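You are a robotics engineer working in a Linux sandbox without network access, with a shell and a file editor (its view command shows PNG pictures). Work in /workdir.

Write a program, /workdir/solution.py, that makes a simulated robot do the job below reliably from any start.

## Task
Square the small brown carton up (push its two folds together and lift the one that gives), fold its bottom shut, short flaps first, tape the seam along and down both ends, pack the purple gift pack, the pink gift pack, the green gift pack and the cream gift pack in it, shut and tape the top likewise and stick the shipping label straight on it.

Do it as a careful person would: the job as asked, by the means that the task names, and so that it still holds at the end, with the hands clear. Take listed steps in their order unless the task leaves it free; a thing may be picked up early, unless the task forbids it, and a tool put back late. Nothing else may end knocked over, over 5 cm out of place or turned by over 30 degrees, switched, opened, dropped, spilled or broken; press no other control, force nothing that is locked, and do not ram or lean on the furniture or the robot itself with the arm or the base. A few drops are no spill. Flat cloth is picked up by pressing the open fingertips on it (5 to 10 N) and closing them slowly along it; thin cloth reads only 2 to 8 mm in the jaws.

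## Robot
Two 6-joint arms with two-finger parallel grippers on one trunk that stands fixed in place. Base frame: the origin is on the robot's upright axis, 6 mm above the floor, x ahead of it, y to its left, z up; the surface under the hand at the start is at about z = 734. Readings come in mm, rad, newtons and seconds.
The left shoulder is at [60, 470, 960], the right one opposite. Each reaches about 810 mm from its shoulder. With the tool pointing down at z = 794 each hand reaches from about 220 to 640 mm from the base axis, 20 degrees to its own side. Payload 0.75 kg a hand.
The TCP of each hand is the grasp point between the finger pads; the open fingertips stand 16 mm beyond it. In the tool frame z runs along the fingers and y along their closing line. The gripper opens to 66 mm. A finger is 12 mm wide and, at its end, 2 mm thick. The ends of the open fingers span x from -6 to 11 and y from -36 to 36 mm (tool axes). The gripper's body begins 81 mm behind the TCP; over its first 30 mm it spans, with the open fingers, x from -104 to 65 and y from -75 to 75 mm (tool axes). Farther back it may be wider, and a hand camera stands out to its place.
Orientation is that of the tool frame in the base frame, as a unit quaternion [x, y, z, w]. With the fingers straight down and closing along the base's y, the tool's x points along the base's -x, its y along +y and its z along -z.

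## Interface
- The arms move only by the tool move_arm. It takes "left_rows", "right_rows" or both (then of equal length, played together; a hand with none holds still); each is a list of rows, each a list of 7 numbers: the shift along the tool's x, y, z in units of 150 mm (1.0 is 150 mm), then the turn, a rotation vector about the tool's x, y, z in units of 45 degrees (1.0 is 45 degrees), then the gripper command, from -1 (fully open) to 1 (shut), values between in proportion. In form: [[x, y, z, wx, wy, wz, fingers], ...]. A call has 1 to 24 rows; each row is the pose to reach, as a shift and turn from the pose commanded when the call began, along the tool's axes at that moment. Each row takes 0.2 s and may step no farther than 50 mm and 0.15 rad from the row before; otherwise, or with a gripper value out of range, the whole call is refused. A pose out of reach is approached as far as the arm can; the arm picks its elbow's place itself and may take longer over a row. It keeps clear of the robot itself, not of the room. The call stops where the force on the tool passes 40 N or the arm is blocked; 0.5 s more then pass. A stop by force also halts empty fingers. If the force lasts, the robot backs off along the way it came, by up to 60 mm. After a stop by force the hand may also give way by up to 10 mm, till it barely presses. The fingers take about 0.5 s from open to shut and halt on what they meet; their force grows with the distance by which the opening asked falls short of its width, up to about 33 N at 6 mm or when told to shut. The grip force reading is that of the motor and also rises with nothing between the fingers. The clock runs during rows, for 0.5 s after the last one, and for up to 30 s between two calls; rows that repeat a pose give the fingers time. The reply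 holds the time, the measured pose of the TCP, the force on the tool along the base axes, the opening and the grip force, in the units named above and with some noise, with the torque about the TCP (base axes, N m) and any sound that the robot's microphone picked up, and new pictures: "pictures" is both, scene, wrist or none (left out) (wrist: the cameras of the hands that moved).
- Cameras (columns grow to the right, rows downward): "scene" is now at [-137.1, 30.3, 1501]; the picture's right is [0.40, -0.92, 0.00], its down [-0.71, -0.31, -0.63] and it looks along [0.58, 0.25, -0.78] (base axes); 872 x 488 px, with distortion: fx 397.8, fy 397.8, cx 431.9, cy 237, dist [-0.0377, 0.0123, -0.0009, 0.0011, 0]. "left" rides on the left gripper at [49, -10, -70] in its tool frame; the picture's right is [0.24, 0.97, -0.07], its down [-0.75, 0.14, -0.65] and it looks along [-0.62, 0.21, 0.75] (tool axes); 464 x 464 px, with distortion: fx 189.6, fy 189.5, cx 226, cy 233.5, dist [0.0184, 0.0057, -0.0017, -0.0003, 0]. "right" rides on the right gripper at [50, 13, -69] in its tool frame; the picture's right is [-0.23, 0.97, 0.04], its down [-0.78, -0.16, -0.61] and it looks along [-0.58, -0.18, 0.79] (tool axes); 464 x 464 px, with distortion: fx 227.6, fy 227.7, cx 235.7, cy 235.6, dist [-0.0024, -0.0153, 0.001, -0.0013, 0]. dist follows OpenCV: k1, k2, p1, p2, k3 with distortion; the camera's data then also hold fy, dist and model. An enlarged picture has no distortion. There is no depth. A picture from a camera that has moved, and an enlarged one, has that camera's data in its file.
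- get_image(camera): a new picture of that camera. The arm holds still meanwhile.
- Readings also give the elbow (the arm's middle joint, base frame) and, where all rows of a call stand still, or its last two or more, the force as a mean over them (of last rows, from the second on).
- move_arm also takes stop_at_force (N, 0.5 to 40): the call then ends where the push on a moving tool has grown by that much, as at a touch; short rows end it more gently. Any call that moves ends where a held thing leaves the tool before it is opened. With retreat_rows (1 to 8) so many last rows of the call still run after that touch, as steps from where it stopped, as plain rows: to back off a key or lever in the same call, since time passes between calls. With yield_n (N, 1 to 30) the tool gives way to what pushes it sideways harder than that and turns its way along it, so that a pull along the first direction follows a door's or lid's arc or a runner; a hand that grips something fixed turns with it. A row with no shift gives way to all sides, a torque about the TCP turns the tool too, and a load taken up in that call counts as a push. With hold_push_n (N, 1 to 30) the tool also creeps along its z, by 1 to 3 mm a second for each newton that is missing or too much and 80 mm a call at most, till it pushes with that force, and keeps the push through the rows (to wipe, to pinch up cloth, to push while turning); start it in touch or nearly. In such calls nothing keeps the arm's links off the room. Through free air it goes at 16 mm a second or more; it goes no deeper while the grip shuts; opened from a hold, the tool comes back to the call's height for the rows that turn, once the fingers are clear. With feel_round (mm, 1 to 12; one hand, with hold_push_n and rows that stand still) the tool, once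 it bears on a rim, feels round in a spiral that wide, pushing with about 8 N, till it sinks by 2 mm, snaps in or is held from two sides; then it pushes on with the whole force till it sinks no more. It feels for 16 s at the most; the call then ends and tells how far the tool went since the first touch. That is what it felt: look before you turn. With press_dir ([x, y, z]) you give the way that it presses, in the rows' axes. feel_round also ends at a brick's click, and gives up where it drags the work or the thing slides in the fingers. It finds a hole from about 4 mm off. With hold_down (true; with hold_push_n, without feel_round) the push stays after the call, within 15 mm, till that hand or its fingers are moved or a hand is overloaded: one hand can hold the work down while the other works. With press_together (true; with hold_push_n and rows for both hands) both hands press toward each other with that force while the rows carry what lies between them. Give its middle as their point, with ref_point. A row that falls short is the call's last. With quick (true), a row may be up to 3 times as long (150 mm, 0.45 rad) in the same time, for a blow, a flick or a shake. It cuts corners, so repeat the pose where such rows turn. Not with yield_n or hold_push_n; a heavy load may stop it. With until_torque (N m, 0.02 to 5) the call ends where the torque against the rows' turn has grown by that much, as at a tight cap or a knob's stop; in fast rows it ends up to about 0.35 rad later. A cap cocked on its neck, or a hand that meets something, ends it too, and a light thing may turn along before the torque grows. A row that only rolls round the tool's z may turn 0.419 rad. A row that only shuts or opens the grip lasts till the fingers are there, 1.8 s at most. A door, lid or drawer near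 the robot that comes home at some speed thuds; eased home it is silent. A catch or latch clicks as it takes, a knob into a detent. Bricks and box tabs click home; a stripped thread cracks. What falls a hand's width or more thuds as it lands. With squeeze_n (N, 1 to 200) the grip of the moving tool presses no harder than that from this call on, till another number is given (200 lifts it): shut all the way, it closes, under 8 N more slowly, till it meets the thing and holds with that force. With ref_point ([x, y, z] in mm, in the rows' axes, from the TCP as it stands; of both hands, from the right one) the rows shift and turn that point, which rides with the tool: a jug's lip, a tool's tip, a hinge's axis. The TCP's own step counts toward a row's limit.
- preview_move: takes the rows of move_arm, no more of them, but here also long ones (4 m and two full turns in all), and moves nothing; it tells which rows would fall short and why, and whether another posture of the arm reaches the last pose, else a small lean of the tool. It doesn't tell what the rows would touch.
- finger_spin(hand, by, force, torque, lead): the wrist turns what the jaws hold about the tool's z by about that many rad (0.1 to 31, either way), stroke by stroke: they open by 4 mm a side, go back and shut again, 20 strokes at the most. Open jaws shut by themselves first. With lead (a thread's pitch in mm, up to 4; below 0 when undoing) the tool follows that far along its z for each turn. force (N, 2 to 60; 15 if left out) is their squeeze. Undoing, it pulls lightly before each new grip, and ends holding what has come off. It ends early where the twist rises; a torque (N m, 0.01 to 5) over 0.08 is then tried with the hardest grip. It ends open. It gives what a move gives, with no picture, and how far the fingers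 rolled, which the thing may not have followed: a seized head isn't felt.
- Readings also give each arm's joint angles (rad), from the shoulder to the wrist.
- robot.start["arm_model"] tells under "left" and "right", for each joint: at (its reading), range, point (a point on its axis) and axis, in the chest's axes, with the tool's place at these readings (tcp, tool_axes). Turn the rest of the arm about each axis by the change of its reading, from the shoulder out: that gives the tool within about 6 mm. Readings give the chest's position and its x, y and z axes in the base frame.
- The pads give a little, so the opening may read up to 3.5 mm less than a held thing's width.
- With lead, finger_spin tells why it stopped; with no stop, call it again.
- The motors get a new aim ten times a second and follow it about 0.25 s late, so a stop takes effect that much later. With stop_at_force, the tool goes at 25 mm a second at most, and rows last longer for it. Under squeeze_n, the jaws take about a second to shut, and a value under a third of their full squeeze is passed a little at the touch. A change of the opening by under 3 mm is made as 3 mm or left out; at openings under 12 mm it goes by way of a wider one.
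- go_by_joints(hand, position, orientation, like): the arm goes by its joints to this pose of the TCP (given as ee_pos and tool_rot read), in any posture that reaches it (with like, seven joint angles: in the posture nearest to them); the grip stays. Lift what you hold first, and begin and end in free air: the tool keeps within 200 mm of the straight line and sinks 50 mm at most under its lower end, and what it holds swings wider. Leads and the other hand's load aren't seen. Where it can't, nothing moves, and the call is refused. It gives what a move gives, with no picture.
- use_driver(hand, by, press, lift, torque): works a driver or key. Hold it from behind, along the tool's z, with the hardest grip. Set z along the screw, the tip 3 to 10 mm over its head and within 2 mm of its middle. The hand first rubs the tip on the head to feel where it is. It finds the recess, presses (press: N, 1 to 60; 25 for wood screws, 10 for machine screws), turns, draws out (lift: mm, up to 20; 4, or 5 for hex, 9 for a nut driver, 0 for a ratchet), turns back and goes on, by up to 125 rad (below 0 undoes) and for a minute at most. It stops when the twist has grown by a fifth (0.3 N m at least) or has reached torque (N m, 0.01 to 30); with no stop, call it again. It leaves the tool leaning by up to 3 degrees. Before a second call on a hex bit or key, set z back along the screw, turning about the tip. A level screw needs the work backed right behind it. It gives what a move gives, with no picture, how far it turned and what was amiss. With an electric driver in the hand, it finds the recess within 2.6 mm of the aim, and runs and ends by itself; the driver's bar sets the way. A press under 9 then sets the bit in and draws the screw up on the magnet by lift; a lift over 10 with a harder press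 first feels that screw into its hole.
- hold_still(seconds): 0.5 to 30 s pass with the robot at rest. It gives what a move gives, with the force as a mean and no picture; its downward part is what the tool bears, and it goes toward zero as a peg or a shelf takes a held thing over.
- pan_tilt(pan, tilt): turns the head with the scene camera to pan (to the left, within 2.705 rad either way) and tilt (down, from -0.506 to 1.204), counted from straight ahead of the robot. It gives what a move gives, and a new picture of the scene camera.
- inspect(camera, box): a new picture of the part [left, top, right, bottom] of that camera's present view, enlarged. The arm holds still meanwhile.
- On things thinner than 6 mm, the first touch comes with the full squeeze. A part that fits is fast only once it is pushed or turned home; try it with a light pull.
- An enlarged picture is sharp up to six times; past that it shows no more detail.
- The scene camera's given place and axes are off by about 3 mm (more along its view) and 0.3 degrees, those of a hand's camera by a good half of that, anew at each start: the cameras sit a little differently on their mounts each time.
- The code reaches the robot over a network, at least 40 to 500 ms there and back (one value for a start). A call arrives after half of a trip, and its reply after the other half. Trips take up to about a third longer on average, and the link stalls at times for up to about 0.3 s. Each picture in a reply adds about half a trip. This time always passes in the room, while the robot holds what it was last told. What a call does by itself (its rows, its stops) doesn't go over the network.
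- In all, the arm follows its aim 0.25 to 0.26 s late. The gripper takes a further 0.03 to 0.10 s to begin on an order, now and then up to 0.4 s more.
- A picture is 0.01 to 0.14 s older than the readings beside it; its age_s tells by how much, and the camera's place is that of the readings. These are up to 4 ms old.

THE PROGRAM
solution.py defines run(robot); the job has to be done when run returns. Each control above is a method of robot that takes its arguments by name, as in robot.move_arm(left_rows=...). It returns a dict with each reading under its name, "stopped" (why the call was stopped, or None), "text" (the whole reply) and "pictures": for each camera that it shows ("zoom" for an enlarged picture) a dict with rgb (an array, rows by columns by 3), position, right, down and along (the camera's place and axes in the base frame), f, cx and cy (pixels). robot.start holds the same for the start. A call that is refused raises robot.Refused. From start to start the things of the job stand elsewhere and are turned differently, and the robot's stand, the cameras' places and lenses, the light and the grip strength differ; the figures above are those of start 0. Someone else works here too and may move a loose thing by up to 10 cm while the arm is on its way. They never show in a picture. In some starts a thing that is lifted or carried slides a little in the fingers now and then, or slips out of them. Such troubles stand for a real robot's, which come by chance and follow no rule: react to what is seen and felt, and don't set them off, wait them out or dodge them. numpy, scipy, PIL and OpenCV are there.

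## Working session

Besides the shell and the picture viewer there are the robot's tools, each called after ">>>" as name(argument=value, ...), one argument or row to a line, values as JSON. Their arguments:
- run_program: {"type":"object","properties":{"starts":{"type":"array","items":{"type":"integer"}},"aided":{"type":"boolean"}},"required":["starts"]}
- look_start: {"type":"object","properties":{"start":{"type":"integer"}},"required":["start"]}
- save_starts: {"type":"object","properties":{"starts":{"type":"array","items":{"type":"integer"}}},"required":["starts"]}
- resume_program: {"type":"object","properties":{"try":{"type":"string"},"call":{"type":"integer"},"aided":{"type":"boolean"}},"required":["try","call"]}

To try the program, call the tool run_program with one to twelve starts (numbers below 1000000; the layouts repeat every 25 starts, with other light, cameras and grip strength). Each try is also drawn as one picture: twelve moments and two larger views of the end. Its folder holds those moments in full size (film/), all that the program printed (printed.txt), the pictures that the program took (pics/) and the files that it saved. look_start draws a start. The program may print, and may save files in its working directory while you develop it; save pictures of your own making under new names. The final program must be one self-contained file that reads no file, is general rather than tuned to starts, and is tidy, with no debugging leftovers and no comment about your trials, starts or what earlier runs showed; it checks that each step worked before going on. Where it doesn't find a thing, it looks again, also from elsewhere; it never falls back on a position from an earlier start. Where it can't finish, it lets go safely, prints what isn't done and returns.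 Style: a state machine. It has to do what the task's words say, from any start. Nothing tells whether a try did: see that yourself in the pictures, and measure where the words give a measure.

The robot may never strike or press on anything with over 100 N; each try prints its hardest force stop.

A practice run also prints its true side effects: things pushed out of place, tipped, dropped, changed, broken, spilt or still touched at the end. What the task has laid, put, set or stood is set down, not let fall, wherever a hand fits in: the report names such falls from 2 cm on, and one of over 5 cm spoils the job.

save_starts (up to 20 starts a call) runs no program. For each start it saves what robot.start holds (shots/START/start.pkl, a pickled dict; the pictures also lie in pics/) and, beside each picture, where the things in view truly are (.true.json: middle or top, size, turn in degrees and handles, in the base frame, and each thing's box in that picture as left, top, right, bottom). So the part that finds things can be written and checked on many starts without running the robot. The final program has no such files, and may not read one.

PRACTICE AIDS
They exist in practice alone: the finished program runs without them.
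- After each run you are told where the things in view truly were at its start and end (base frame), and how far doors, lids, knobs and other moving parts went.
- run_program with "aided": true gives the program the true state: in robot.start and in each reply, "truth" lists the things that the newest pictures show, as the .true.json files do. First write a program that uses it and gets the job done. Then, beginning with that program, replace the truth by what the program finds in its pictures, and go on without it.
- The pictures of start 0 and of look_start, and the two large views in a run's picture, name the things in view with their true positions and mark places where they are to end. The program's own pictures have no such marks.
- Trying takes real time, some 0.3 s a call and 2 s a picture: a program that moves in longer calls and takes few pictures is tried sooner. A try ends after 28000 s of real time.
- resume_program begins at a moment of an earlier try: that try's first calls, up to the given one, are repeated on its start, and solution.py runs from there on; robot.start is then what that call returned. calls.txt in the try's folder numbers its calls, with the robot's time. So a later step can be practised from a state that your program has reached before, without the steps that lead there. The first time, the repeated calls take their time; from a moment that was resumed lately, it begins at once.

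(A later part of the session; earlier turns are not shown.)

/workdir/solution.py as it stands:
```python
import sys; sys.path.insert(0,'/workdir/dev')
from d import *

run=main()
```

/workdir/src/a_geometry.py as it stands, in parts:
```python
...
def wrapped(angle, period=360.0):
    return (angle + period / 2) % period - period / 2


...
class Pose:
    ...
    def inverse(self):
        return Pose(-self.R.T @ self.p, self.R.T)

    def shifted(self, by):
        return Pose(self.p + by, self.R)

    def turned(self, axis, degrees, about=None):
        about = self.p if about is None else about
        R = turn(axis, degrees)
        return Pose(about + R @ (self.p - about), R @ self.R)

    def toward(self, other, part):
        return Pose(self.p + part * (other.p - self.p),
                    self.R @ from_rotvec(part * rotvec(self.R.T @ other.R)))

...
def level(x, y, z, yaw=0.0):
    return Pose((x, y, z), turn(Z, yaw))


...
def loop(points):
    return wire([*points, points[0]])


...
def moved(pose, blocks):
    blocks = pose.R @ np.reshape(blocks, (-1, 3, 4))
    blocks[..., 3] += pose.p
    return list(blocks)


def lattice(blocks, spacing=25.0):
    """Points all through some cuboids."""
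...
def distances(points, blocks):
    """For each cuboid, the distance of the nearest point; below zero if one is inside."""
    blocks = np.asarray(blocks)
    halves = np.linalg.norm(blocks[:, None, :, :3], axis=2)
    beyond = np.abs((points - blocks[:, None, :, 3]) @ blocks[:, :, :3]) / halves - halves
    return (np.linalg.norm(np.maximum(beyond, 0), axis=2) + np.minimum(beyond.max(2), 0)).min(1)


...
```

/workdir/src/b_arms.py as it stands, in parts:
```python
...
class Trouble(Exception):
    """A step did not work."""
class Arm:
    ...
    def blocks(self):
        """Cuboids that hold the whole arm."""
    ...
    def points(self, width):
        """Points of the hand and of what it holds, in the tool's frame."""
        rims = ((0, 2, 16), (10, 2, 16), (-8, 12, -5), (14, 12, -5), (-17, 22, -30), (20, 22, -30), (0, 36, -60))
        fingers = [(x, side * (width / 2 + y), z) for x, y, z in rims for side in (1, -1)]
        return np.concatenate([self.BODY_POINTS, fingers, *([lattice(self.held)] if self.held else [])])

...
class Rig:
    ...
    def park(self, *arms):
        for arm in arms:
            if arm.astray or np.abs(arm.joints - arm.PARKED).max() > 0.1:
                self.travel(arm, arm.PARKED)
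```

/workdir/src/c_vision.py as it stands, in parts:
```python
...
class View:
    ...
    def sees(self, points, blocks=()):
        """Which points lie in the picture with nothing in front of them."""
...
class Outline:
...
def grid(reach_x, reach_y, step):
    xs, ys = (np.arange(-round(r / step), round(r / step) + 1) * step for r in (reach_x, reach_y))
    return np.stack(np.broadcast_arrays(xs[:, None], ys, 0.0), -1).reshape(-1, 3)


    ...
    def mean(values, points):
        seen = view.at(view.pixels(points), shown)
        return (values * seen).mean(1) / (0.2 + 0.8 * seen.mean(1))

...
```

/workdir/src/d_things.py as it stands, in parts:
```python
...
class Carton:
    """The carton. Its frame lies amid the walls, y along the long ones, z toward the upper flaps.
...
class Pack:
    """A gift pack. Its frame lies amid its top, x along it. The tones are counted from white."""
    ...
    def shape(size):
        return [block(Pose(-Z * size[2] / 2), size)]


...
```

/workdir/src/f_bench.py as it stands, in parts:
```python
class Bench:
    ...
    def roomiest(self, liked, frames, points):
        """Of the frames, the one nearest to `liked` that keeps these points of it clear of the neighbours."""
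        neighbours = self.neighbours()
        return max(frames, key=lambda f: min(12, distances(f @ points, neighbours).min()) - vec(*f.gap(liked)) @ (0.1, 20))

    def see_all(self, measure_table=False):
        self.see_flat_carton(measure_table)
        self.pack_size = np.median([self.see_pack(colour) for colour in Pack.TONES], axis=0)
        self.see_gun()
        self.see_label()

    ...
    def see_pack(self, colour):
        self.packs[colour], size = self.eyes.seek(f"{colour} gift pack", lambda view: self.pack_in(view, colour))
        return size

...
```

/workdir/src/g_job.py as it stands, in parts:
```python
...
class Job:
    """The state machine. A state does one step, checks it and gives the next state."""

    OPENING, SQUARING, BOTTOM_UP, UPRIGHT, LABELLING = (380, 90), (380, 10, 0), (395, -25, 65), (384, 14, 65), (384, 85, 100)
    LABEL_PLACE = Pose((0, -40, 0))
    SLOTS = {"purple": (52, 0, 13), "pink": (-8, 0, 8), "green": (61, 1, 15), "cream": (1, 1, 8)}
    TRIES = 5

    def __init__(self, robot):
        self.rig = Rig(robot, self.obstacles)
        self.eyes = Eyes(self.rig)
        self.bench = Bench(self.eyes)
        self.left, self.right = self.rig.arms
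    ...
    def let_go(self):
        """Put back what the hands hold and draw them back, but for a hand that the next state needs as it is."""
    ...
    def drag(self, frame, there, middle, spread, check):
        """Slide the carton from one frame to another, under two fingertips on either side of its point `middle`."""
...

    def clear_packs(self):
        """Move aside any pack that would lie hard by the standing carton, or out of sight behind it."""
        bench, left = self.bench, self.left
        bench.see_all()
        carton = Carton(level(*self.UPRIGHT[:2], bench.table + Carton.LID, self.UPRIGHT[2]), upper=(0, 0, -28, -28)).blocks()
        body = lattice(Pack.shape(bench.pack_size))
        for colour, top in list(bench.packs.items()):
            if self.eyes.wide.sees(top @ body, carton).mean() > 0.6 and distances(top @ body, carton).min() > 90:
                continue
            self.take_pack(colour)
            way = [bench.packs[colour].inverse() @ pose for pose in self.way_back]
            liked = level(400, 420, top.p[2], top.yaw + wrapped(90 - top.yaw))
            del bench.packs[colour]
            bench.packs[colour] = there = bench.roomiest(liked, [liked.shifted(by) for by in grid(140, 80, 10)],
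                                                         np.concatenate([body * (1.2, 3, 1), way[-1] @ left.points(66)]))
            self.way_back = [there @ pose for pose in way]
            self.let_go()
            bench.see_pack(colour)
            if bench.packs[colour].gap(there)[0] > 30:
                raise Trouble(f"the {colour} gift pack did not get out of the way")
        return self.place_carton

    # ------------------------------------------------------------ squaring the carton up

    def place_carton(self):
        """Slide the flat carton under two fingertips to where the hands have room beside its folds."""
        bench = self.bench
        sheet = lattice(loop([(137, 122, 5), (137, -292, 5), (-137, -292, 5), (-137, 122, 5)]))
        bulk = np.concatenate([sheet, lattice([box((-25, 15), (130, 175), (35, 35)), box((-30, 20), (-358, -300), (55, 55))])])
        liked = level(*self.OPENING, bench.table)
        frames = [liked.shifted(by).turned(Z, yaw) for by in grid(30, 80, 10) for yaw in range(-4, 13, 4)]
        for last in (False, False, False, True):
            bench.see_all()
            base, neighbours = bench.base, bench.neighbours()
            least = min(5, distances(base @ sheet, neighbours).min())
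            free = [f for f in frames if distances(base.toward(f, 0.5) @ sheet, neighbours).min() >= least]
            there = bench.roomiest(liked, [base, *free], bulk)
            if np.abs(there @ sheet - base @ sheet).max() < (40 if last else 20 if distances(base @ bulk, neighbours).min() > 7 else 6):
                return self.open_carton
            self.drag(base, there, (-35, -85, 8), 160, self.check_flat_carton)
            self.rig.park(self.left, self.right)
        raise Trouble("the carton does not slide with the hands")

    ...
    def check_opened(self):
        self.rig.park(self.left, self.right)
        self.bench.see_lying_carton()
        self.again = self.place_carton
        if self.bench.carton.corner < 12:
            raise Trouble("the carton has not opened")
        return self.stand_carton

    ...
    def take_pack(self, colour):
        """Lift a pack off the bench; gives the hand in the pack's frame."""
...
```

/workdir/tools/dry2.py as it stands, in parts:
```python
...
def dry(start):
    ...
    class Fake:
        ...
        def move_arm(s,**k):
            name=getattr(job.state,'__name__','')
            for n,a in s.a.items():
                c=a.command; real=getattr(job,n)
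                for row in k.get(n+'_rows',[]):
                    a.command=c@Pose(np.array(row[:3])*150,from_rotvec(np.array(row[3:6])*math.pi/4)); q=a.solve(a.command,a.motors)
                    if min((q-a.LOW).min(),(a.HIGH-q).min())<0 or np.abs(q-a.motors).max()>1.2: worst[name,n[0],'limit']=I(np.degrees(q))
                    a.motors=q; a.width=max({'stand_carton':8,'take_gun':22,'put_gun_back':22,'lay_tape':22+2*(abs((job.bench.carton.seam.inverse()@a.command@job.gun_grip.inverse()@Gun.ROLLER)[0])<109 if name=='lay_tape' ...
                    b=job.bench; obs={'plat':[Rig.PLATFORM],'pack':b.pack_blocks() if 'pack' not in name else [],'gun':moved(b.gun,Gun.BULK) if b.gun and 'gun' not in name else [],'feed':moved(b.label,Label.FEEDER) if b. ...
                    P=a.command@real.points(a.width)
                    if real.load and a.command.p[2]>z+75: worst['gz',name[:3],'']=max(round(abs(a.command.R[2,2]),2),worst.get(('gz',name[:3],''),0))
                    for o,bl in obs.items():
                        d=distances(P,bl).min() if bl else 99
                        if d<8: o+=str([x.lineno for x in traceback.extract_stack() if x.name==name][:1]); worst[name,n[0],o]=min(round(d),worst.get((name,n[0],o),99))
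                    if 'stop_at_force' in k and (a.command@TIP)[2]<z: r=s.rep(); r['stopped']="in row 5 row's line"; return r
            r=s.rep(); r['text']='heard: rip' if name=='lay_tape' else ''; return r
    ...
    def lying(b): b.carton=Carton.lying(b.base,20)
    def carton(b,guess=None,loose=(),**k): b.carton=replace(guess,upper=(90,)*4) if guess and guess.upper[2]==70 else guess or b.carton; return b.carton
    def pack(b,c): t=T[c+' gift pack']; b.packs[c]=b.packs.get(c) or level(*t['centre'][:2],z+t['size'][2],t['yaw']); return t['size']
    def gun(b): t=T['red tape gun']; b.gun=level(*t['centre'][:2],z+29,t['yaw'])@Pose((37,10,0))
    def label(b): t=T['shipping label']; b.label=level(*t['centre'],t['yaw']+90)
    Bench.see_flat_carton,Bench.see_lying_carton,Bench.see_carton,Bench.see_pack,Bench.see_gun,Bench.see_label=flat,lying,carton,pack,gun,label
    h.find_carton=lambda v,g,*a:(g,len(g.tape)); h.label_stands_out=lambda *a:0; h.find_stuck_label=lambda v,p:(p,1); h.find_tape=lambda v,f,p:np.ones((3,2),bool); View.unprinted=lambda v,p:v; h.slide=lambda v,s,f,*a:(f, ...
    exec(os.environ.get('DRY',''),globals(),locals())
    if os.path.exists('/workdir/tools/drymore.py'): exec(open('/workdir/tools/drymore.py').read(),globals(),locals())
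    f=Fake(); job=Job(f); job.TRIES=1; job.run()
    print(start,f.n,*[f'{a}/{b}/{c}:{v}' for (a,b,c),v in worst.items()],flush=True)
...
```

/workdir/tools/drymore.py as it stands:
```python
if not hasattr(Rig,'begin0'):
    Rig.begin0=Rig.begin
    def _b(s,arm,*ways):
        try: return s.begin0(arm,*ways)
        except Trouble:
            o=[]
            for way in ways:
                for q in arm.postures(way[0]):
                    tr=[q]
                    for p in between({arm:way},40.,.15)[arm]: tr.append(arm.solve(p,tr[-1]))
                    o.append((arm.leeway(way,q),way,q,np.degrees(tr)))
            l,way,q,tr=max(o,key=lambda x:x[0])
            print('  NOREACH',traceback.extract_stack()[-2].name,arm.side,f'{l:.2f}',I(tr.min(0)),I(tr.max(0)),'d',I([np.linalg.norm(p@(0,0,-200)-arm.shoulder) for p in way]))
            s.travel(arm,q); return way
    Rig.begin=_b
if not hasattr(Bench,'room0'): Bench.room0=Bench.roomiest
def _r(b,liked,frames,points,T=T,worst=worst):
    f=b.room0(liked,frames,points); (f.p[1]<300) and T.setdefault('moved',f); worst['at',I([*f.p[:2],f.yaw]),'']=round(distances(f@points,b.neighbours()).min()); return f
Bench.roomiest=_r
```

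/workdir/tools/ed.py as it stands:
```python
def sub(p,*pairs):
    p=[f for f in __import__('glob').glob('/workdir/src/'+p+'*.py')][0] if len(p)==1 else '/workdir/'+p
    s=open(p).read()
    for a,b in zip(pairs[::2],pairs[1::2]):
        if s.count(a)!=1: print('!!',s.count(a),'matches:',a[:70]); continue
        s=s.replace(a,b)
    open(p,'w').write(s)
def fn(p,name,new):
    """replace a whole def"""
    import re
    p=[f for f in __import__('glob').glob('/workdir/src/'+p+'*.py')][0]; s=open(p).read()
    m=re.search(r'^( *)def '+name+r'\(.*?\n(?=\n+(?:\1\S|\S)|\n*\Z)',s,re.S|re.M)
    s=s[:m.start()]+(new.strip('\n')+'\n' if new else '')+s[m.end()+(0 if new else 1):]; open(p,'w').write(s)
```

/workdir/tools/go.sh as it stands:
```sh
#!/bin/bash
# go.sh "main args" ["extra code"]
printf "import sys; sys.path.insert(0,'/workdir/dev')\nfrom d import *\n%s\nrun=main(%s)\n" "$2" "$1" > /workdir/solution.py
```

```bash
cd /workdir && cat > /tmp/e.py <<'EOF'
import sys; sys.path.insert(0,'/workdir/tools')
from ed import *
fn('g','clear_packs','''
    def clear_packs(self):
        """Move aside any pack that would cramp the work on the carton, or lie out of sight behind it."""
        bench = self.bench
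        bench.see_all()
        upright = Carton(level(*self.UPRIGHT[:2], bench.table + Carton.LID, self.UPRIGHT[2]), upper=(0, 0, -28, -28)).blocks()
        for colour, top in sorted(bench.packs.items(), key=lambda pack: pack[1].p[1]):
            pack = moved(top, Pack.shape(bench.pack_size))
            cramping = distances(self.opening_place() @ self.OPENING_ROOM, pack).min() < 6 or distances(lattice(pack), upright).min() < 90
            if cramping or self.eyes.wide.sees(lattice(pack), upright).mean() < 0.6:
                self.move_aside(colour)
        return self.place_carton

    def move_aside(self, colour):
        bench = self.bench
        self.take_pack(colour)
        top = bench.packs.pop(colour)
        way = [top.inverse() @ pose for pose in self.way_back]
        room = np.concatenate([lattice(Pack.shape(bench.pack_size * (1.2, 3, 1))), way[-1] @ self.left.points(66)])
        liked = level(400, 440, top.p[2], top.yaw + wrapped(90 - top.yaw))
        bench.packs[colour] = there = bench.roomiest(liked, [liked.shifted(by) for by in grid(140, 70, 10)], room)
        self.way_back = [there @ pose for pose in way]
        self.let_go()
        bench.see_pack(colour)
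        if bench.packs[colour].gap(there)[0] > 30:
            raise Trouble(f"the {colour} gift pack did not get out of the way")

    def opening_place(self, allowed=lambda frame: True):
        """The place for the flat carton where the hands have most room beside its folds."""
        liked = level(*self.OPENING, self.bench.table)
        frames = [liked.shifted(by).turned(Z, yaw) for by in grid(30, 80, 10) for yaw in range(-4, 13, 4)]
        return self.bench.roomiest(liked, [self.bench.base, *filter(allowed, frames)], self.OPENING_ROOM)
''')
fn('g','place_carton','''
    def place_carton(self):
        """Slide the flat carton to its place, in stages if the straight way is barred."""
        bench, sheet = self.bench, self.SHEET
        for last in (False, False, False, True):
            base, neighbours = bench.base, bench.neighbours()
            least = min(5, distances(base @ sheet, neighbours).min())
            there = self.opening_place(lambda frame: distances(base.toward(frame, 0.5) @ sheet, neighbours).min() >= least)
            slack = 40 if last else 20 if distances(base @ self.OPENING_ROOM, neighbours).min() > 7 else 6
            if np.abs(there @ sheet - base @ sheet).max() < slack:
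                return self.open_carton
            self.again = self.clear_packs
            self.drag(base, there, (-35, -85, 8), 160, self.check_flat_carton)
            self.rig.park(self.left, self.right)
            bench.see_all()
        raise Trouble("the carton does not slide with the hands")
''')
sub('g',"    LABEL_PLACE =","""    SHEET = lattice(loop([(137, 122, 5), (137, -292, 5), (-137, -292, 5), (-137, 122, 5)]))
    OPENING_ROOM = np.concatenate([SHEET, lattice([box((-25, 15), (130, 175), (35, 35)), box((-30, 20), (-358, -300), (55, 55))])])
    LABEL_PLACE =""","        self.again = self.place_carton\n","        self.again = self.clear_packs\n")
EOF
python3 /tmp/e.py; cat > tools/dryall.sh <<'EOF'
#!/bin/bash
cd /workdir; export OMP_NUM_THREADS=1 OPENBLAS_NUM_THREADS=1
(python3 tools/dry2.py 0 1 2 3 4 5 > /tmp/d1.txt 2>&1 & python3 tools/dry2.py 6 7 8 9 10 11 > /tmp/d2.txt 2>&1; wait); cat /tmp/d1.txt /tmp/d2.txt | sed -E 's/ [a-z_]+\/[lr]\/swing:| gz[^ ]*//g'
EOF
tools/dryall.sh 2>&1 | cut -c1-260; tools/go.sh ""
```

```text
0 362 at/[350,130,-4]/:7 open_carton/l/pack[228]:7 open_carton/l/pack[231]:7 open_carton/r/gun[232]:5 open_carton/r/gun[235]:4 at/[365,-5,65]/:16
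1 363 at/[380,90,0]/:18 at/[395,-25,65]/:44
2 368 at/[350,110,-4]/:15 at/[370,120,-4]/:3 open_carton/r/gun[235]:7 at/[375,-15,65]/:15 lay_tape/r/plat[556]:5
3 363 at/[380,90,0]/:17 at/[395,-25,65]/:48
place_carton: the carton does not slide with the hands
Not done: square the carton up; shut and tape its bottom; pack the purple gift pack; pack the pink gift pack; pack the green gift pack; pack the cream gift pack; shut and tape its top; stick the label on.
4 91 at/[350,110,4]/:2 at/[400,470,90]/:15 at/[380,100,0]/:2 at/[500,490,90]/:8 at/[390,110,0]/:12
5 367 at/[380,90,0]/:13 at/[395,-25,65]/:45
6 376 at/[380,90,0]/:24 at/[290,490,90]/:7 open_carton/r/gun[232]:3 open_carton/r/gun[235]:4 at/[395,-25,65]/:27
7 363 at/[360,110,0]/:14 open_carton/r/gun[235]:7 at/[395,-25,65]/:16
8 360 at/[380,50,0]/:15 at/[395,-25,65]/:45 lay_tape/r/plat[556]:4 lay_tape/r/plat[558]:8
9 362 at/[380,90,0]/:35 open_carton/r/gun[232]:4 open_carton/r/gun[235]:4 at/[395,-25,65]/:54
10 365 at/[380,110,0]/:13 open_carton/r/gun[235]:6 at/[395,-15,65]/:13
11 366 at/[370,100,-4]/:11 open_carton/r/gun[235]:5 at/[385,-15,65]/:12
```

```bash
cd /workdir && python3 - <<'EOF'
import sys; sys.path.insert(0,'/workdir/tools')
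from ed import *
sub('tools/drymore.py',"(f.p[1]<300) and T.setdefault('moved',f); ","")
open('/workdir/tools/drymore.py','a').write('''if not hasattr(Job,'drag0'): Job.drag0=Job.drag
def _d(j,frame,there,*a,T=T): j.drag0(frame,there,*a); T['moved']=there
Job.drag=_d
''')
EOF
python3 tools/dry2.py 2 4 | sed -E 's/ [a-z_]+\/[lr]\/swing:| gz[^ ]*//g'
```

```text
2 378 at/[350,110,-4]/:15 at/[370,120,-4]/:3 open_carton/r/gun[235]:7 at/[375,-15,65]/:15 lay_tape/r/plat[556]:5
4 390 at/[350,110,4]/:2 at/[400,470,90]/:15 at/[380,100,0]/:2 at/[500,490,90]/:8 at/[390,110,0]/:12 open_carton/r/gun[232]:2 open_carton/r/gun[235]:4 at/[385,-5,65]/:14 take_label/r/feed[774]:7
```

>>> run_program(
  starts=[4,6,9,10,11],
  aided=true,
)

```text
start 4: the program ran to its end; ended at 359 s after 238 calls; force stops 0; side effects: none; picture: runs/099_start4/film.png
truly, at the start (base frame, mm): small brown carton middle [349.0, 58.0, 746.0], turned -74.0 degrees; purple gift pack middle [294.0, 342.0, 760.0], turned -81.0 degrees; small brown carton inside top [306.0, 46.0, 833.0], turned -74.0 degrees; pink gift pack middle [384.0, 307.0, 760.0], turned -93.0 degrees; green gift pack middle [513.0, 172.0, 760.0], turned -79.0 degrees; cream gift pack middle [592.0, 333.0, 760.0], turned -57.0 degrees; shipping label middle [596.0, -272.0, 819.0], turned -73.0 degrees; small brown carton front bottom flap middle [259.0, 32.0, 746.0], turned to 0.0 degrees (shut 90.0, open 0.0); small brown carton left bottom flap middle [253.0, 67.0, 753.0], turned to 0.0 degrees (shut 90.0, open 0.0); small brown carton back bottom flap middle [306.0, -131.0, 756.0], turned to 0.0 degrees (shut 90.0, open 0.0); small brown carton left wall middle [339.0, 92.0, 753.0], turned to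 2.0 degrees (shut 90.0, open 0.0); small brown carton back wall middle [396.0, -105.0, 756.0], turned to 178.0 degrees (shut 90.0, open 0.0); small brown carton front top flap middle [439.0, 84.0, 746.0], turned to 0.0 degrees (shut 90.0, open 0.0); small brown carton left top flap middle [425.0, 117.0, 753.0], turned to 0.0 degrees (shut 90.0, open 0.0); small brown carton back top flap middle [486.0, -79.0, 756.0], turned to 0.0 degrees (shut 90.0, open 0.0); red tape gun middle [354.0, -353.0, 773.0], turned 61.0 degrees
truly, at the end (base frame, mm): small brown carton middle [298.0, 16.0, 881.0], turned -91.0 degrees; purple gift pack middle [294.0, 342.0, 760.0], turned -81.0 degrees; small brown carton inside top [384.0, 15.0, 925.0], turned -91.0 degrees; pink gift pack middle [516.0, 481.0, 760.0], turned 91.0 degrees; green gift pack middle [405.0, 470.0, 760.0], turned 91.0 degrees; cream gift pack middle [592.0, 333.0, 760.0], turned -57.0 degrees; shipping label middle [596.0, -272.0, 819.0], turned -73.0 degrees; red tape gun middle [354.0, -353.0, 773.0], turned 61.0 degrees; small brown carton left wall middle [386.0, 134.0, 881.0], turned to 87.7 degrees (shut 90.0, open 0.0); small brown carton right wall middle [383.0, -110.0, 881.0], turned to 87.7 degrees (shut 90.0, open 0.0); white liner pad middle [401.0, -710.0, 758.0], turned -90.0 degrees; small brown carton left bottom flap middle [384.0, 91.0, 921.0], turned to 98.6 degrees (shut 90.0, open 0.0); small brown carton right bottom flap middle [385.0, -67.0, 921.0], turned to 98.7 degrees (shut 90.0, open 0.0)
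truly, parts that move: small brown carton front bottom flap turns from 90 (shut) to 0 (open) degrees: 0 at the start, -4.6 to 0.2 on the way, -1.4 at the end; small brown carton left bottom flap turns from 90 (shut) to 0 (open) degrees: 0 at the start, -1.2 to 162.5 on the way, 98.6 at the end; small brown carton back bottom flap turns from 90 (shut) to 0 (open) degrees: 0 at the start, -4.6 to 0.1 on the way, -1.4 at the end; small brown carton left wall turns from 90 (shut) to 0 (open) degrees: 2 at the start, 2 to 104.2 on the way, 87.7 at the end; small brown carton back wall turns from 90 (shut) to 0 (open) degrees: 178 at the start, 75.8 to 178 on the way, 92.3 at the end; small brown carton front top flap turns from 90 (shut) to 0 (open) degrees: 0 at the start, 0 to 0.3 on the way, 0.3 at the end; small brown carton left top flap turns from 90 (shut) to 0 (open) degrees: 0 at the start, 0 to 0.1 on the way, 0.1 at the end; small brown carton back top flap turns from 90 (shut) to 0 (open) degrees: 0 at the start, 0 to 1.4 on the way, 1.4 at the end

start 6: the program ran to its end; ended at 280 s after 175 calls; force stops 1, the hardest at 44 N; side effects: none; picture: runs/099_start6/film.png
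truly, at the start (base frame, mm): small brown carton middle [354.0, 74.0, 749.0], turned -92.0 degrees; purple gift pack middle [530.0, 365.0, 766.0], turned -71.0 degrees; small brown carton inside top [309.0, 76.0, 836.0], turned -92.0 degrees; pink gift pack middle [256.0, 331.0, 766.0], turned -67.0 degrees; green gift pack middle [412.0, 406.0, 766.0], turned 58.0 degrees; cream gift pack middle [561.0, 96.0, 766.0], turned -92.0 degrees; shipping label middle [582.0, -240.0, 822.0], turned -92.0 degrees; small brown carton back wall middle [347.0, -95.0, 759.0], turned to 178.0 degrees (shut 90.0, open 0.0); small brown carton back top flap middle [441.0, -99.0, 759.0], turned to 0.0 degrees (shut 90.0, open 0.0); small brown carton back bottom flap middle [253.0, -92.0, 759.0], turned to 0.0 degrees (shut 90.0, open 0.0); small brown carton left wall middle [355.0, 109.0, 756.0], turned to 2.0 degrees (shut 90.0, open 0.0); small brown carton front top flap middle [448.0, 71.0, 749.0], turned to 0.0 degrees (shut 90.0, open 0.0); small brown carton front bottom flap middle [260.0, 78.0, 749.0], turned to 0.0 degrees (shut 90.0, open 0.0); small brown carton left top flap middle [445.0, 106.0, 756.0], turned to 0.0 degrees (shut 90.0, open 0.0); small brown carton left bottom flap middle [265.0, 113.0, 756.0], turned to 0.0 degrees (shut 90.0, open 0.0); label feeder middle [608.0, -241.0, 785.0], turned -92.0 degrees
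truly, at the end (base frame, mm): small brown carton middle [311.0, 21.0, 884.0], turned -85.0 degrees; purple gift pack middle [530.0, 365.0, 766.0], turned -71.0 degrees; small brown carton inside top [397.0, 29.0, 928.0], turned -85.0 degrees; pink gift pack middle [256.0, 331.0, 766.0], turned -67.0 degrees; green gift pack middle [412.0, 406.0, 766.0], turned 58.0 degrees; cream gift pack middle [284.0, 489.0, 766.0], turned 90.0 degrees; shipping label middle [582.0, -240.0, 822.0], turned -92.0 degrees; red tape gun middle [370.0, -389.0, 776.0], turned 68.0 degrees; small brown carton left bottom flap middle [383.0, 105.0, 965.0], turned to 35.9 degrees (shut 90.0, open 0.0); small brown carton left wall middle [386.0, 131.0, 884.0], turned to 76.4 degrees (shut 90.0, open 0.0); small brown carton right bottom flap middle [412.0, -86.0, 964.0], turned to 38.3 degrees (shut 90.0, open 0.0); white liner pad middle [424.0, -694.0, 760.0], turned -86.0 degrees; small brown carton right wall middle [408.0, -112.0, 884.0], turned to 76.4 degrees (shut 90.0, open 0.0)
truly, parts that move: small brown carton back wall turns from 90 (shut) to 0 (open) degrees: 178 at the start, 79.5 to 178 on the way, 103.6 at the end; small brown carton back top flap turns from 90 (shut) to 0 (open) degrees: 0 at the start, 0 to 12.6 on the way, 12.5 at the end; small brown carton back bottom flap turns from 90 (shut) to 0 (open) degrees: 0 at the start, -32.4 to 0.1 on the way, -15.9 at the end; small brown carton left wall turns from 90 (shut) to 0 (open) degrees: 2 at the start, 2 to 100.5 on the way, 76.4 at the end; small brown carton front top flap turns from 90 (shut) to 0 (open) degrees: 0 at the start, -0.1 to 0.2 on the way, 0.2 at the end; small brown carton front bottom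 flap turns from 90 (shut) to 0 (open) degrees: 0 at the start, -33.6 to 0.1 on the way, -15.6 at the end; small brown carton left top flap turns from 90 (shut) to 0 (open) degrees: 0 at the start, 0 to 0.1 on the way, 0.1 at the end; small brown carton left bottom flap turns from 90 (shut) to 0 (open) degrees: 0 at the start, -0.2 to 64.6 on the way, 35.9 at the end

start 9: the program ran to its end; ended at 590 s after 308 calls; force stops 0; side effects: none; picture: runs/099_start9/film.png
truly, at the start (base frame, mm): small brown carton middle [338.0, 129.0, 751.0], turned -91.0 degrees; purple gift pack middle [581.0, 419.0, 769.0], turned -73.0 degrees; small brown carton inside top [294.0, 130.0, 838.0], turned -91.0 degrees; pink gift pack middle [378.0, 424.0, 769.0], turned -78.0 degrees; green gift pack middle [467.0, 422.0, 769.0], turned -95.0 degrees; cream gift pack middle [271.0, 407.0, 769.0], turned 70.0 degrees; shipping label middle [648.0, -127.0, 825.0], turned -83.0 degrees; small brown carton back bottom flap middle [241.0, -39.0, 761.0], turned to 0.0 degrees (shut 90.0, open 0.0); small brown carton back wall middle [335.0, -41.0, 761.0], turned to 178.0 degrees (shut 90.0, open 0.0); small brown carton front bottom flap middle [244.0, 131.0, 751.0], turned to 0.0 degrees (shut 90.0, open 0.0); small brown carton left bottom flap middle [249.0, 166.0, 758.0], turned to 0.0 degrees (shut 90.0, open 0.0); small brown carton left wall middle [339.0, 164.0, 758.0], turned to 2.0 degrees (shut 90.0, open 0.0); small brown carton back top flap middle [429.0, -43.0, 761.0], turned to 0.0 degrees (shut 90.0, open 0.0); small brown carton front top flap middle [432.0, 127.0, 751.0], turned to 0.0 degrees (shut 90.0, open 0.0); small brown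 carton left top flap middle [429.0, 162.0, 758.0], turned to 0.0 degrees (shut 90.0, open 0.0); pink ribbon reel middle [669.0, 466.0, 761.0], turned -130.0 degrees
truly, at the end (base frame, mm): small brown carton middle [357.0, -104.0, 886.0], turned -26.0 degrees; purple gift pack middle [581.0, 419.0, 769.0], turned -73.0 degrees; small brown carton inside top [395.0, -26.0, 931.0], turned -26.0 degrees; pink gift pack middle [378.0, 424.0, 769.0], turned -78.0 degrees; green gift pack middle [467.0, 422.0, 769.0], turned -95.0 degrees; cream gift pack middle [271.0, 407.0, 769.0], turned 70.0 degrees; shipping label middle [648.0, -127.0, 825.0], turned -83.0 degrees; red tape gun middle [436.0, -343.0, 779.0], turned 10.0 degrees; white liner pad middle [528.0, -600.0, 763.0], turned -82.0 degrees; small brown carton front bottom flap middle [376.0, -65.0, 937.0], turned to 90.3 degrees (shut 90.0, open 0.0)
truly, parts that move: small brown carton back bottom flap turns from 90 (shut) to 0 (open) degrees: 0 at the start, -5.2 to 90 on the way, 89.9 at the end; small brown carton back wall turns from 90 (shut) to 0 (open) degrees: 178 at the start, 69.3 to 178 on the way, 92.1 at the end; small brown carton front bottom flap turns from 90 (shut) to 0 (open) degrees: 0 at the start, -5.2 to 90.3 on the way, 90.3 at the end; small brown carton left bottom flap turns from 90 (shut) to 0 (open) degrees: 0 at the start, -2.5 to 163.6 on the way, 91.5 at the end; small brown carton left wall turns from 90 (shut) to 0 (open) degrees: 2 at the start, 2 to 110.7 on the way, 87.9 at the end; small brown carton back top flap turns from 90 (shut) to 0 (open) degrees: 0 at the start, -1.1 to 1.3 on the way, 0 at the end; small brown carton front top flap turns from 90 (shut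) to 0 (open) degrees: 0 at the start, 0 to 2.9 on the way, 1.8 at the end; small brown carton left top flap turns from 90 (shut) to 0 (open) degrees: 0 at the start, 0 to 0.1 on the way, 0.1 at the end

start 10: the program ran to its end; ended at 268 s after 155 calls; force stops 0; side effects: none; picture: runs/099_start10/film.png
truly, at the start (base frame, mm): small brown carton middle [459.0, 102.0, 746.0], turned -90.0 degrees; purple gift pack middle [666.0, 204.0, 762.0], turned -91.0 degrees; small brown carton inside top [415.0, 101.0, 833.0], turned -90.0 degrees; pink gift pack middle [570.0, 388.0, 762.0], turned -126.0 degrees; green gift pack middle [426.0, 408.0, 762.0], turned -95.0 degrees; cream gift pack middle [287.0, 374.0, 762.0], turned -97.0 degrees; shipping label middle [648.0, -204.0, 819.0], turned -91.0 degrees; small brown carton back bottom flap middle [367.0, -69.0, 756.0], turned to 0.0 degrees (shut 90.0, open 0.0); small brown carton back wall middle [461.0, -68.0, 756.0], turned to 178.0 degrees (shut 90.0, open 0.0); small brown carton front bottom flap middle [366.0, 101.0, 746.0], turned to 0.0 degrees (shut 90.0, open 0.0); small brown carton left bottom flap middle [369.0, 136.0, 753.0], turned to 0.0 degrees (shut 90.0, open 0.0); small brown carton back top flap middle [555.0, -67.0, 756.0], turned to 0.0 degrees (shut 90.0, open 0.0); red tape gun middle [430.0, -260.0, 773.0], turned -1.0 degrees; small brown carton left wall middle [459.0, 137.0, 753.0], turned to 2.0 degrees (shut 90.0, open 0.0); small brown carton front top flap middle [553.0, 102.0, 746.0], turned to 0.0 degrees (shut 90.0, open 0.0); small brown carton left top flap middle [549.0, 137.0, 753.0], turned to 0.0 degrees (shut 90.0, open 0.0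)
truly, at the end (base frame, mm): small brown carton middle [373.0, 148.0, 881.0], turned -94.0 degrees; purple gift pack middle [666.0, 204.0, 762.0], turned -91.0 degrees; small brown carton inside top [459.0, 141.0, 925.0], turned -94.0 degrees; pink gift pack middle [570.0, 388.0, 762.0], turned -126.0 degrees; green gift pack middle [426.0, 408.0, 762.0], turned -95.0 degrees; cream gift pack middle [287.0, 374.0, 762.0], turned -97.0 degrees; shipping label middle [648.0, -204.0, 819.0], turned -91.0 degrees; small brown carton left bottom flap middle [401.0, 184.0, 971.0], turned to 0.1 degrees (shut 90.0, open 0.0); small brown carton front bottom flap middle [373.0, 148.0, 975.0], turned to 0.1 degrees (shut 90.0, open 0.0); small brown carton left wall middle [401.0, 184.0, 881.0], turned to 14.5 degrees (shut 90.0, open 0.0); red tape gun middle [430.0, -260.0, 773.0], turned -1.0 degrees; white liner pad middle [475.0, -635.0, 758.0], turned -88.0 degrees; small brown carton left top flap middle [401.0, 184.0, 791.0], turned to 0.1 degrees (shut 90.0, open 0.0); small brown carton right bottom flap middle [378.0, -56.0, 971.0], turned to 0.1 degrees (shut 90.0, open 0.0); small brown carton front top flap middle [373.0, 148.0, 787.0], turned to 0.3 degrees (shut 90.0, open 0.0)
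truly, parts that move: small brown carton back bottom flap turns from 90 (shut) to 0 (open) degrees: 0 at the start, 0 to 0.1 on the way, 0.1 at the end; small brown carton back wall turns from 90 (shut) to 0 (open) degrees: 178 at the start, 104.7 to 178 on the way, 165.5 at the end; small brown carton front bottom flap turns from 90 (shut) to 0 (open) degrees: 0 at the start, 0 to 0.1 on the way, 0.1 at the end; small brown carton left bottom flap turns from 90 (shut) to 0 (open) degrees: 0 at the start, 0 to 0.1 on the way, 0.1 at the end; small brown carton back top flap turns from 90 (shut) to 0 (open) degrees: 0 at the start, 0 to 0.1 on the way, 0.1 at the end; small brown carton left wall turns from 90 (shut) to 0 (open) degrees: 2 at the start, 2 to 75.3 on the way, 14.5 at the end; small brown carton front top flap turns from 90 (shut) to 0 (open) degrees: 0 at the start, 0 to 0.3 on the way, 0.3 at the end; small brown carton left top flap turns from 90 (shut) to 0 (open) degrees: 0 at the start, 0 to 0.1 on the way, 0.1 at the end

start 11: the program ran to its end; ended at 1514 s after 645 calls; force stops 1, the hardest at 45 N; side effects: none; picture: runs/099_start11/film.png
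truly, at the start (base frame, mm): small brown carton middle [387.0, 170.0, 746.0], turned -61.0 degrees; purple gift pack middle [467.0, 467.0, 763.0], turned 86.0 degrees; small brown carton inside top [347.0, 149.0, 833.0], turned -61.0 degrees; pink gift pack middle [399.0, 444.0, 763.0], turned -90.0 degrees; green gift pack middle [555.0, 512.0, 763.0], turned -95.0 degrees; cream gift pack middle [280.0, 416.0, 763.0], turned -89.0 degrees; shipping label middle [622.0, -161.0, 820.0], turned -95.0 degrees; small brown carton back bottom flap middle [386.0, -24.0, 756.0], turned to 0.0 degrees (shut 90.0, open 0.0); small brown carton back wall middle [468.0, 21.0, 756.0], turned to 178.0 degrees (shut 90.0, open 0.0); small brown carton front bottom flap middle [304.0, 125.0, 746.0], turned to 0.0 degrees (shut 90.0, open 0.0); small brown carton left bottom flap middle [291.0, 158.0, 753.0], turned to 0.0 degrees (shut 90.0, open 0.0); small brown carton left wall middle [370.0, 201.0, 753.0], turned to 2.0 degrees (shut 90.0, open 0.0); small brown carton back top flap middle [550.0, 66.0, 756.0], turned to 0.0 degrees (shut 90.0, open 0.0); small brown carton front top flap middle [469.0, 215.0, 746.0], turned to 0.0 degrees (shut 90.0, open 0.0); small brown carton left top flap middle [449.0, 244.0, 753.0], turned to 0.0 degrees (shut 90.0, open 0.0); red tape gun middle [392.0, -271.0, 774.0], turned -13.0 degrees
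truly, at the end (base frame, mm): small brown carton middle [392.0, -2.0, 797.0], turned -175.0 degrees; purple gift pack middle [322.0, 77.0, 770.0], turned 95.0 degrees; pink gift pack middle [385.0, 84.0, 767.0], turned -85.0 degrees; green gift pack middle [311.0, 83.0, 807.0], turned -84.0 degrees; cream gift pack middle [373.0, 84.0, 803.0], turned -86.0 degrees; shipping label middle [622.0, -161.0, 820.0], turned -95.0 degrees; red tape gun middle [393.0, -276.0, 774.0], turned -15.0 degrees; white liner pad middle [480.0, -590.0, 757.0], turned -85.0 degrees; small brown carton back wall middle [375.0, 170.0, 797.0], turned to 91.4 degrees (shut 90.0, open 0.0); small brown carton back top flap middle [378.0, 127.0, 848.0], turned to 90.3 degrees (shut 90.0, open 0.0); grey tray blank fourth wall middle [428.0, -735.0, 753.0], turned to 24.5 degrees (shut 90.0, open 0.0)
truly, parts that move: small brown carton back bottom flap turns from 90 (shut) to 0 (open) degrees: 0 at the start, -4 to 90.3 on the way, 90 at the end; small brown carton back wall turns from 90 (shut) to 0 (open) degrees: 178 at the start, 70 to 178 on the way, 91.4 at the end; small brown carton front bottom flap turns from 90 (shut) to 0 (open) degrees: 0 at the start, -3.8 to 90.4 on the way, 90 at the end; small brown carton left bottom flap turns from 90 (shut) to 0 (open) degrees: 0 at the start, -0.6 to 162.4 on the way, 89.8 at the end; small brown carton left wall turns from 90 (shut) to 0 (open) degrees: 2 at the start, 2 to 110 on the way, 88.6 at the end; small brown carton back top flap turns from 90 (shut) to 0 (open) degrees: 0 at the start, -33 to 90.3 on the way, 90.3 at the end; small brown carton front top flap turns from 90 (shut) to 0 (open) degrees: 0 at the start, -31.6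 to 90.3 on the way, 90.1 at the end; small brown carton left top flap turns from 90 (shut) to 0 (open) degrees: 0 at the start, 0 to 161.4 on the way, 90 at the end
```

```bash
cd /workdir; for s in 4 6 10; do echo == $s; sed -E 's/ ERR \[-?[0-9],-?[0-9],-?[0-9]\] yaw-?0\.[0-9] th-?0\.[0-9] \[-?[0-9],-?[0-9],-?[0-9],-?[0-9]\]//g' runs/099_start$s/out.txt | cut -c1-210 | tail -n +3 | uniq | head -24; done
```

```text
== 4
@41 clear_packs F10 7s #42f0.34 #44p0.34 #46p0.31 #48p0.24 #50p0.19 #52g0.79 #53S0.88[-3,1,2] #54l0.68 #55S0.84[-4,2,2] #56p0.25 #60S0.80[0,-1,2] #71p0.13 #73p0.30 #77S0.80[-2,0,1] #88p0.19
@89 place_carton F26 12s #93S0.60[-2,2,0] #100f0.35 #102p0.33 #104p0.19 #106p0.14 #108p0.20 #110g0.79 #111S0.86[-3,1,2] #112l0.68 #113S0.84[-4,2,2] #117S0.66[-3,2,0] #124f0.36 #126p0.34 #128p0.19 #130p0.14 #132
@161 open_carton F21 0s #165S0.67[-2,2,0]
@192 check_opened F5 1s #195Ly0.61 th18[-2,2,-1]
@195 stand_carton F7 0s
@202 check_standing F4 4s #204C0.67th15
@204 square_carton F15 2s #209C0.72th15
@214 fold_bottom_short_flaps F23 0s
turn_carton: the left hand does not reach there
@221 turn_carton F13 1s #224C0.69[100,97,-1,-3]
turn_carton: the left hand does not reach there
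@226 turn_carton F5 1s #227C0.67[100,97,-1,-3]
turn_carton: the left hand does not reach there
@229 turn_carton F5 1s #230C0.68[99,98,-1,-3]
turn_carton: the left hand does not reach there
@232 turn_carton F6 1s #233C0.67[100,97,-1,-3]
turn_carton: the left hand does not reach there
@235 turn_carton F6 1s #236C0.66[100,100,-1,-3]
@238 END ['square the carton up']
== 6
@41 clear_packs F13 6s #42f0.36 #44p0.37 #46p0.29 #48p0.38 #50p0.33 #52g0.73 #53S0.84[6,0,0] #54l0.55 #55S0.84[4,0,0] #56p0.33 #60S0.77[6,6,-1] #71p0.26
@72 place_carton F9 4s #76S0.61[7,-1,-2] #83f0.39 #85p0.35 #87p0.29 #89p0.38 #91p0.26 #93g0.73 #94S0.85[6,0,0] #95l0.55 #96S0.84[4,0,0]
@96 open_carton F22 0s #100S0.66[7,-1,-2]
@123 check_opened F5 1s #126Ly0.67 th18[8,-1,-2]
@126 stand_carton F7 0s
@133 check_standing F4 3s #135C0.74th15
@135 square_carton F13 2s #140C0.82th15
   #156 L354 !! stopped in row 4 (left hand): the force on the tool passed its limit at 44 N 
fold_bottom_short_flaps: stopped in row 4 (left hand): the force on the tool passed its limit at 44 N (the readings are from after the stop)
@145 fold_bottom_short_flaps F34 0s
turn_carton: the left hand does not reach there
@160 turn_carton F5 1s #161C0.59[66,89,-16,-11]th76 ERR [8,19,-1] yaw0.0 th14.2 [30,51,0,0]
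turn_carton: the left hand does not reach there
@163 turn_carton F6 1s #164C0.60[38,88,-16,-10]th76 ERR [8,20,-1] yaw0.0 th15.5 [2,50,0,0]
turn_carton: the left hand does not reach there
@166 turn_carton F4 1s #167C0.61[38,87,-16,-11]th76 ERR [8,21,-1] yaw0.1 th15.9 [2,49,0,0]
turn_carton: the left hand does not reach there
@169 turn_carton F5 1s #170C0.61[41,87,-16,-11]th76 ERR [8,22,-1] yaw0.0 th16.6 [5,48,0,0]
turn_carton: the left hand does not reach there
@172 turn_carton F4 1s #173C0.61[40,87,-16,-11]th76 ERR [8,22,-1] yaw0.0 th16.5 [4,48,0,0]
@175 END ['square the carton up']
== 10
@45 clear_packs F0 4s #46f0.46 #48p0.34 #50p0.42 #52p0.33 #54p0.37 #56g0.77 #57S0.81[6,0,2] #58l0.66 #59S0.84[5,0,2]
@59 place_carton F10 4s #63S0.62[6,-1,0] #70f0.42 #72p0.34 #74p0.42 #76p0.33 #78p0.38 #80g0.77 #81S0.82[6,0,2] #82l0.62 #83S0.84[5,0,2]
@83 open_carton F24 0s #87S0.62[5,-1,0]
@114 check_opened F5 2s #117Ly0.61 th18[5,0,0]
@117 stand_carton F7 0s
@124 check_standing F4 3s #126C0.68th14
square_carton: the right hand does not reach there
@126 square_carton F10 0s
@131 check_standing F0 3s #132C0.70th14
square_carton: the right hand does not reach there
@132 square_carton F11 0s
@137 check_standing F0 3s #138C0.71th14
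square_carton: the right hand does not reach there
@138 square_carton F11 0s
@143 check_standing F0 3s #144C0.71th14
square_carton: the right hand does not reach there
@144 square_carton F10 0s
@149 check_standing F0 3s #150C0.70th14
square_carton: the right hand does not reach there
@150 square_carton F10 0s
@155 END ['square the carton up']
```

```bash
cd /workdir && cat > tools/o.sh <<'EOF'
#!/bin/bash
# o.sh run from [lines]
sed -E 's/ ERR \[-?[0-9],-?[0-9],-?[0-9]\] yaw-?0\.[0-9] th-?[012]\.[0-9] \[-?[0-9],-?[0-9],-?[0-9],-?[0-9]\]//g;s/ #[0-9]+[fpgl]0\.[0-9]+//g' /workdir/runs/$1/out.txt | awk -v a=$2 '/^@/{n=substr($1,2)+0} n>=a' | cut -c1-${W:-190} | head -${3:-40}
EOF
chmod +x tools/o.sh; tools/o.sh 099_start9 130 26; echo; tools/o.sh 099_start11 130 60
```

```text
@130 fold_bottom_short_flaps F24 0s
@137 turn_carton F14 1s #140C0.70[100,97,-2,-1] #148C0.64[100,98,-2,0]
@148 fold_bottom_long_flaps F10 1s #160C0.70[99,91,89,43]
@160 hold_lid F15 1s #172C0.64[90,90,89,89]
   #178 swing
@172 take_gun F15 1s #173C0.66 #176S0.78 #180S0.85[3,3,2] #186H0.85[1,0,-2][-1,1,-1]rollerErr[0,-1,2]
@186 lay_tape F15 0s
   #216 swing
@215 put_gun_back F15 0s
   #226 swing
@223 check_gun_back F6 1s #229S0.79[-1,5,2]
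check_tape: tape covers 96% of the seam, 67% and 100% of the ends
@229 check_tape F10 1s #230C0.65 #230C0.51[90,90,26,65] ERR [0,4,2] yaw0.3 th-0.2 [0,0,-64,0] #231C0.65 #231T.<========### #232C0.65 #232T..#### #236T=#
hold_lid: the long flaps are not down
@239 hold_lid F15 1s #249C0.56[90,90,88,65] ERR [0,5,2] yaw0.3 th-0.1 [-2,0,-2,-25]
check_tape: tape covers 96% of the seam, 67% and 100% of the ends
@252 check_tape F14 2s #253C0.63 #253C0.51[91,90,26,65] ERR [0,4,2] yaw0.3 th-0.2 [0,0,-64,0] #254C0.63 #254T.<========### #255C0.65 #255T..#### #259T=#
hold_lid: the long flaps are not down
@262 hold_lid F14 1s #272C0.54[90,90,88,65] ERR [0,5,2] yaw0.4 th-0.1 [-1,0,-2,-25]
check_tape: tape covers 96% of the seam, 67% and 100% of the ends
@275 check_tape F14 1s #276C0.62 #276C0.48[90,90,26,65] ERR [0,4,1] yaw0.2 th-0.1 [0,0,-64,0] #277C0.64 #277T.<========### #278C0.64 #278T..#### #282T=#
hold_lid: the long flaps are not down
@285 hold_lid F15 1s #295C0.55[90,90,88,65] ERR [0,5,1] yaw0.4 th-0.1 [-1,0,-2,-25]
check_tape: tape covers 96% of the seam, 67% and 100% of the ends
@298 check_tape F13 1s #299C0.62 #299C0.49[90,90,26,65] ERR [0,4,1] yaw0.3 th-0.2 [0,0,-64,0] #300C0.64 #300T.<========### #301C0.63 #301T..#### #305T=#
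@308 END ['shut and tape its bottom']

@133 open_carton F26 0s #137S0.67[4,2,-1]
@163 check_opened F5 1s #166Ly0.69 th18[5,1,-1]
@166 stand_carton F7 0s
@174 check_standing F4 3s #176C0.72th14
@176 square_carton F15 2s #181C0.77th14
@186 fold_bottom_short_flaps F24 0s
@193 turn_carton F15 1s #196C0.71[105,97,-2,-1] #204C0.74[103,101,-2,0]
@204 fold_bottom_long_flaps F11 1s #216C0.68[100,99,90,47]
@216 hold_lid F16 1s #228C0.71[90,90,88,90]
   #234 swing
@228 take_gun F17 1s #229C0.69 #232S0.82 #236S0.87[3,0,0] #242H0.85[0,-1,-3][2,0,0]rollerErr[6,5,-1]
@242 lay_tape F17 0s
   #271 swing
@270 put_gun_back F16 0s
   #280 swing
@277 check_gun_back F7 1s #283S0.82[1,2,0]
@283 check_tape F13 1s #284C0.68 #284C0.58[91,90,28,65] ERR [3,1,0] yaw-0.5 th0.5 [0,0,-62,0] #285C0.69 #285T========= #286C0.68 #286T=# #290T=#
   #296 swing
   #299 swing
@292 flip_carton F35 1s #293C0.67
   #309 swing
   #312 swing
@307 check_flipped F9 0s #314C0.74
@314 spread_flaps F12 1s #315C0.77[0,1,-2,1] #326C0.78[0,1,-30,-28]
@326 pack_gift F12 2s #327C0.79 #332S0.78[8,2,0] #337C0.77 #339H0.80[1,0,2][0,-1,0][5,2,0] #345S0.78[7,4,2]
@347 pack_gift F16 2s #348C0.77 #353S0.76[7,4,1] #358C0.77 #360H0.79[-2,0,0][0,0,0][5,1,0] #366S0.78[7,6,5]
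@369 pack_gift F10 2s #370C0.76 #375S0.82[8,4,1] #381C0.75 #383H0.66[-10,-1,2][1,-3,2][2,-3,1] #389S0.66[11,4,3]
@391 pack_gift F14 2s #392C0.74 #397S0.77[6,7,2] #402C0.74 #404H0.80[-3,0,-1][0,0,0][5,3,0] #410S0.78[7,7,7]
@413 fold_top_short_flaps F18 1s #414C0.76[0,1,-30,-27] #426C0.70[102,86,-30,-27]
@430 fold_top_long_flap F15 0s #440C0.72[90,90,90,-26]
@440 hold_lid F19 1s #454C0.72[90,90,91,90]
   #460 swing
@454 take_gun F19 1s #455C0.71 #458S0.82 #462S0.87[3,0,0] #468H0.88[-3,0,-2][1,0,0]rollerErr[6,3,-1]
@468 lay_tape F19 0s
@497 put_gun_back F18 0s
   #507 swing
@504 check_gun_back F6 1s #510S0.82[0,2,0]
check_tape: tape covers 96% of the seam, 67% and 100% of the ends
@510 check_tape F11 1s #511C0.71 #511C0.35[89,90,49,51] ERR [-16,-11,2] yaw-0.8 th-1.1 [0,0,0,0] #512C0.69 #512T.>========### #513C0.75 #513T..#### #517T=#
@520 hold_lid F17 0s #530C0.70[90,90,90,90]
   #536 swing
@530 take_gun F18 1s #531C0.71 #534S0.82 #538S0.89[3,0,0] #544H0.87[-1,-1,-3][2,0,0]rollerErr[7,3,-1]
@544 lay_tape F20 0s
@572 put_gun_back F19 0s
   #581 swing
@578 check_gun_back F7 1s #584S0.82[0,2,0]
@584 check_tape F12 1s #585C0.66 #585C0.30[88,89,47,48] ERR [-16,-10,1] yaw-0.8 th-0.4 [0,0,0,0] #586C0.66 #586T========= #587C0.67 #587T=# #591T=#
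@593 clear_feeder F21 1s #594C0.63 #598C0.60 #605C0.66
take_label: a thing is no longer where it was
@605 take_label F8 0s #607S0.84[0,0,0] #610S0.30[-4,-2,0]
take_label: a thing is no longer where it was
@613 take_label F7 0s #615S0.84[0,0,0] #618S0.30[-4,-3,0]
take_label: a thing is no longer where it was
@621 take_label F9 0s #623S0.84[0,0,0] #626S0.31[-4,-2,0]
take_label: a thing is no longer where it was
@629 take_label F8 0s #631S0.84[0,0,0] #634S0.35[-4,-2,0]
take_label: a thing is no longer where it was
@637 take_label F8 0s #639S0.84[0,0,0] #642S0.33[-4,-2,0]
@645 END ['stick the label on']
```

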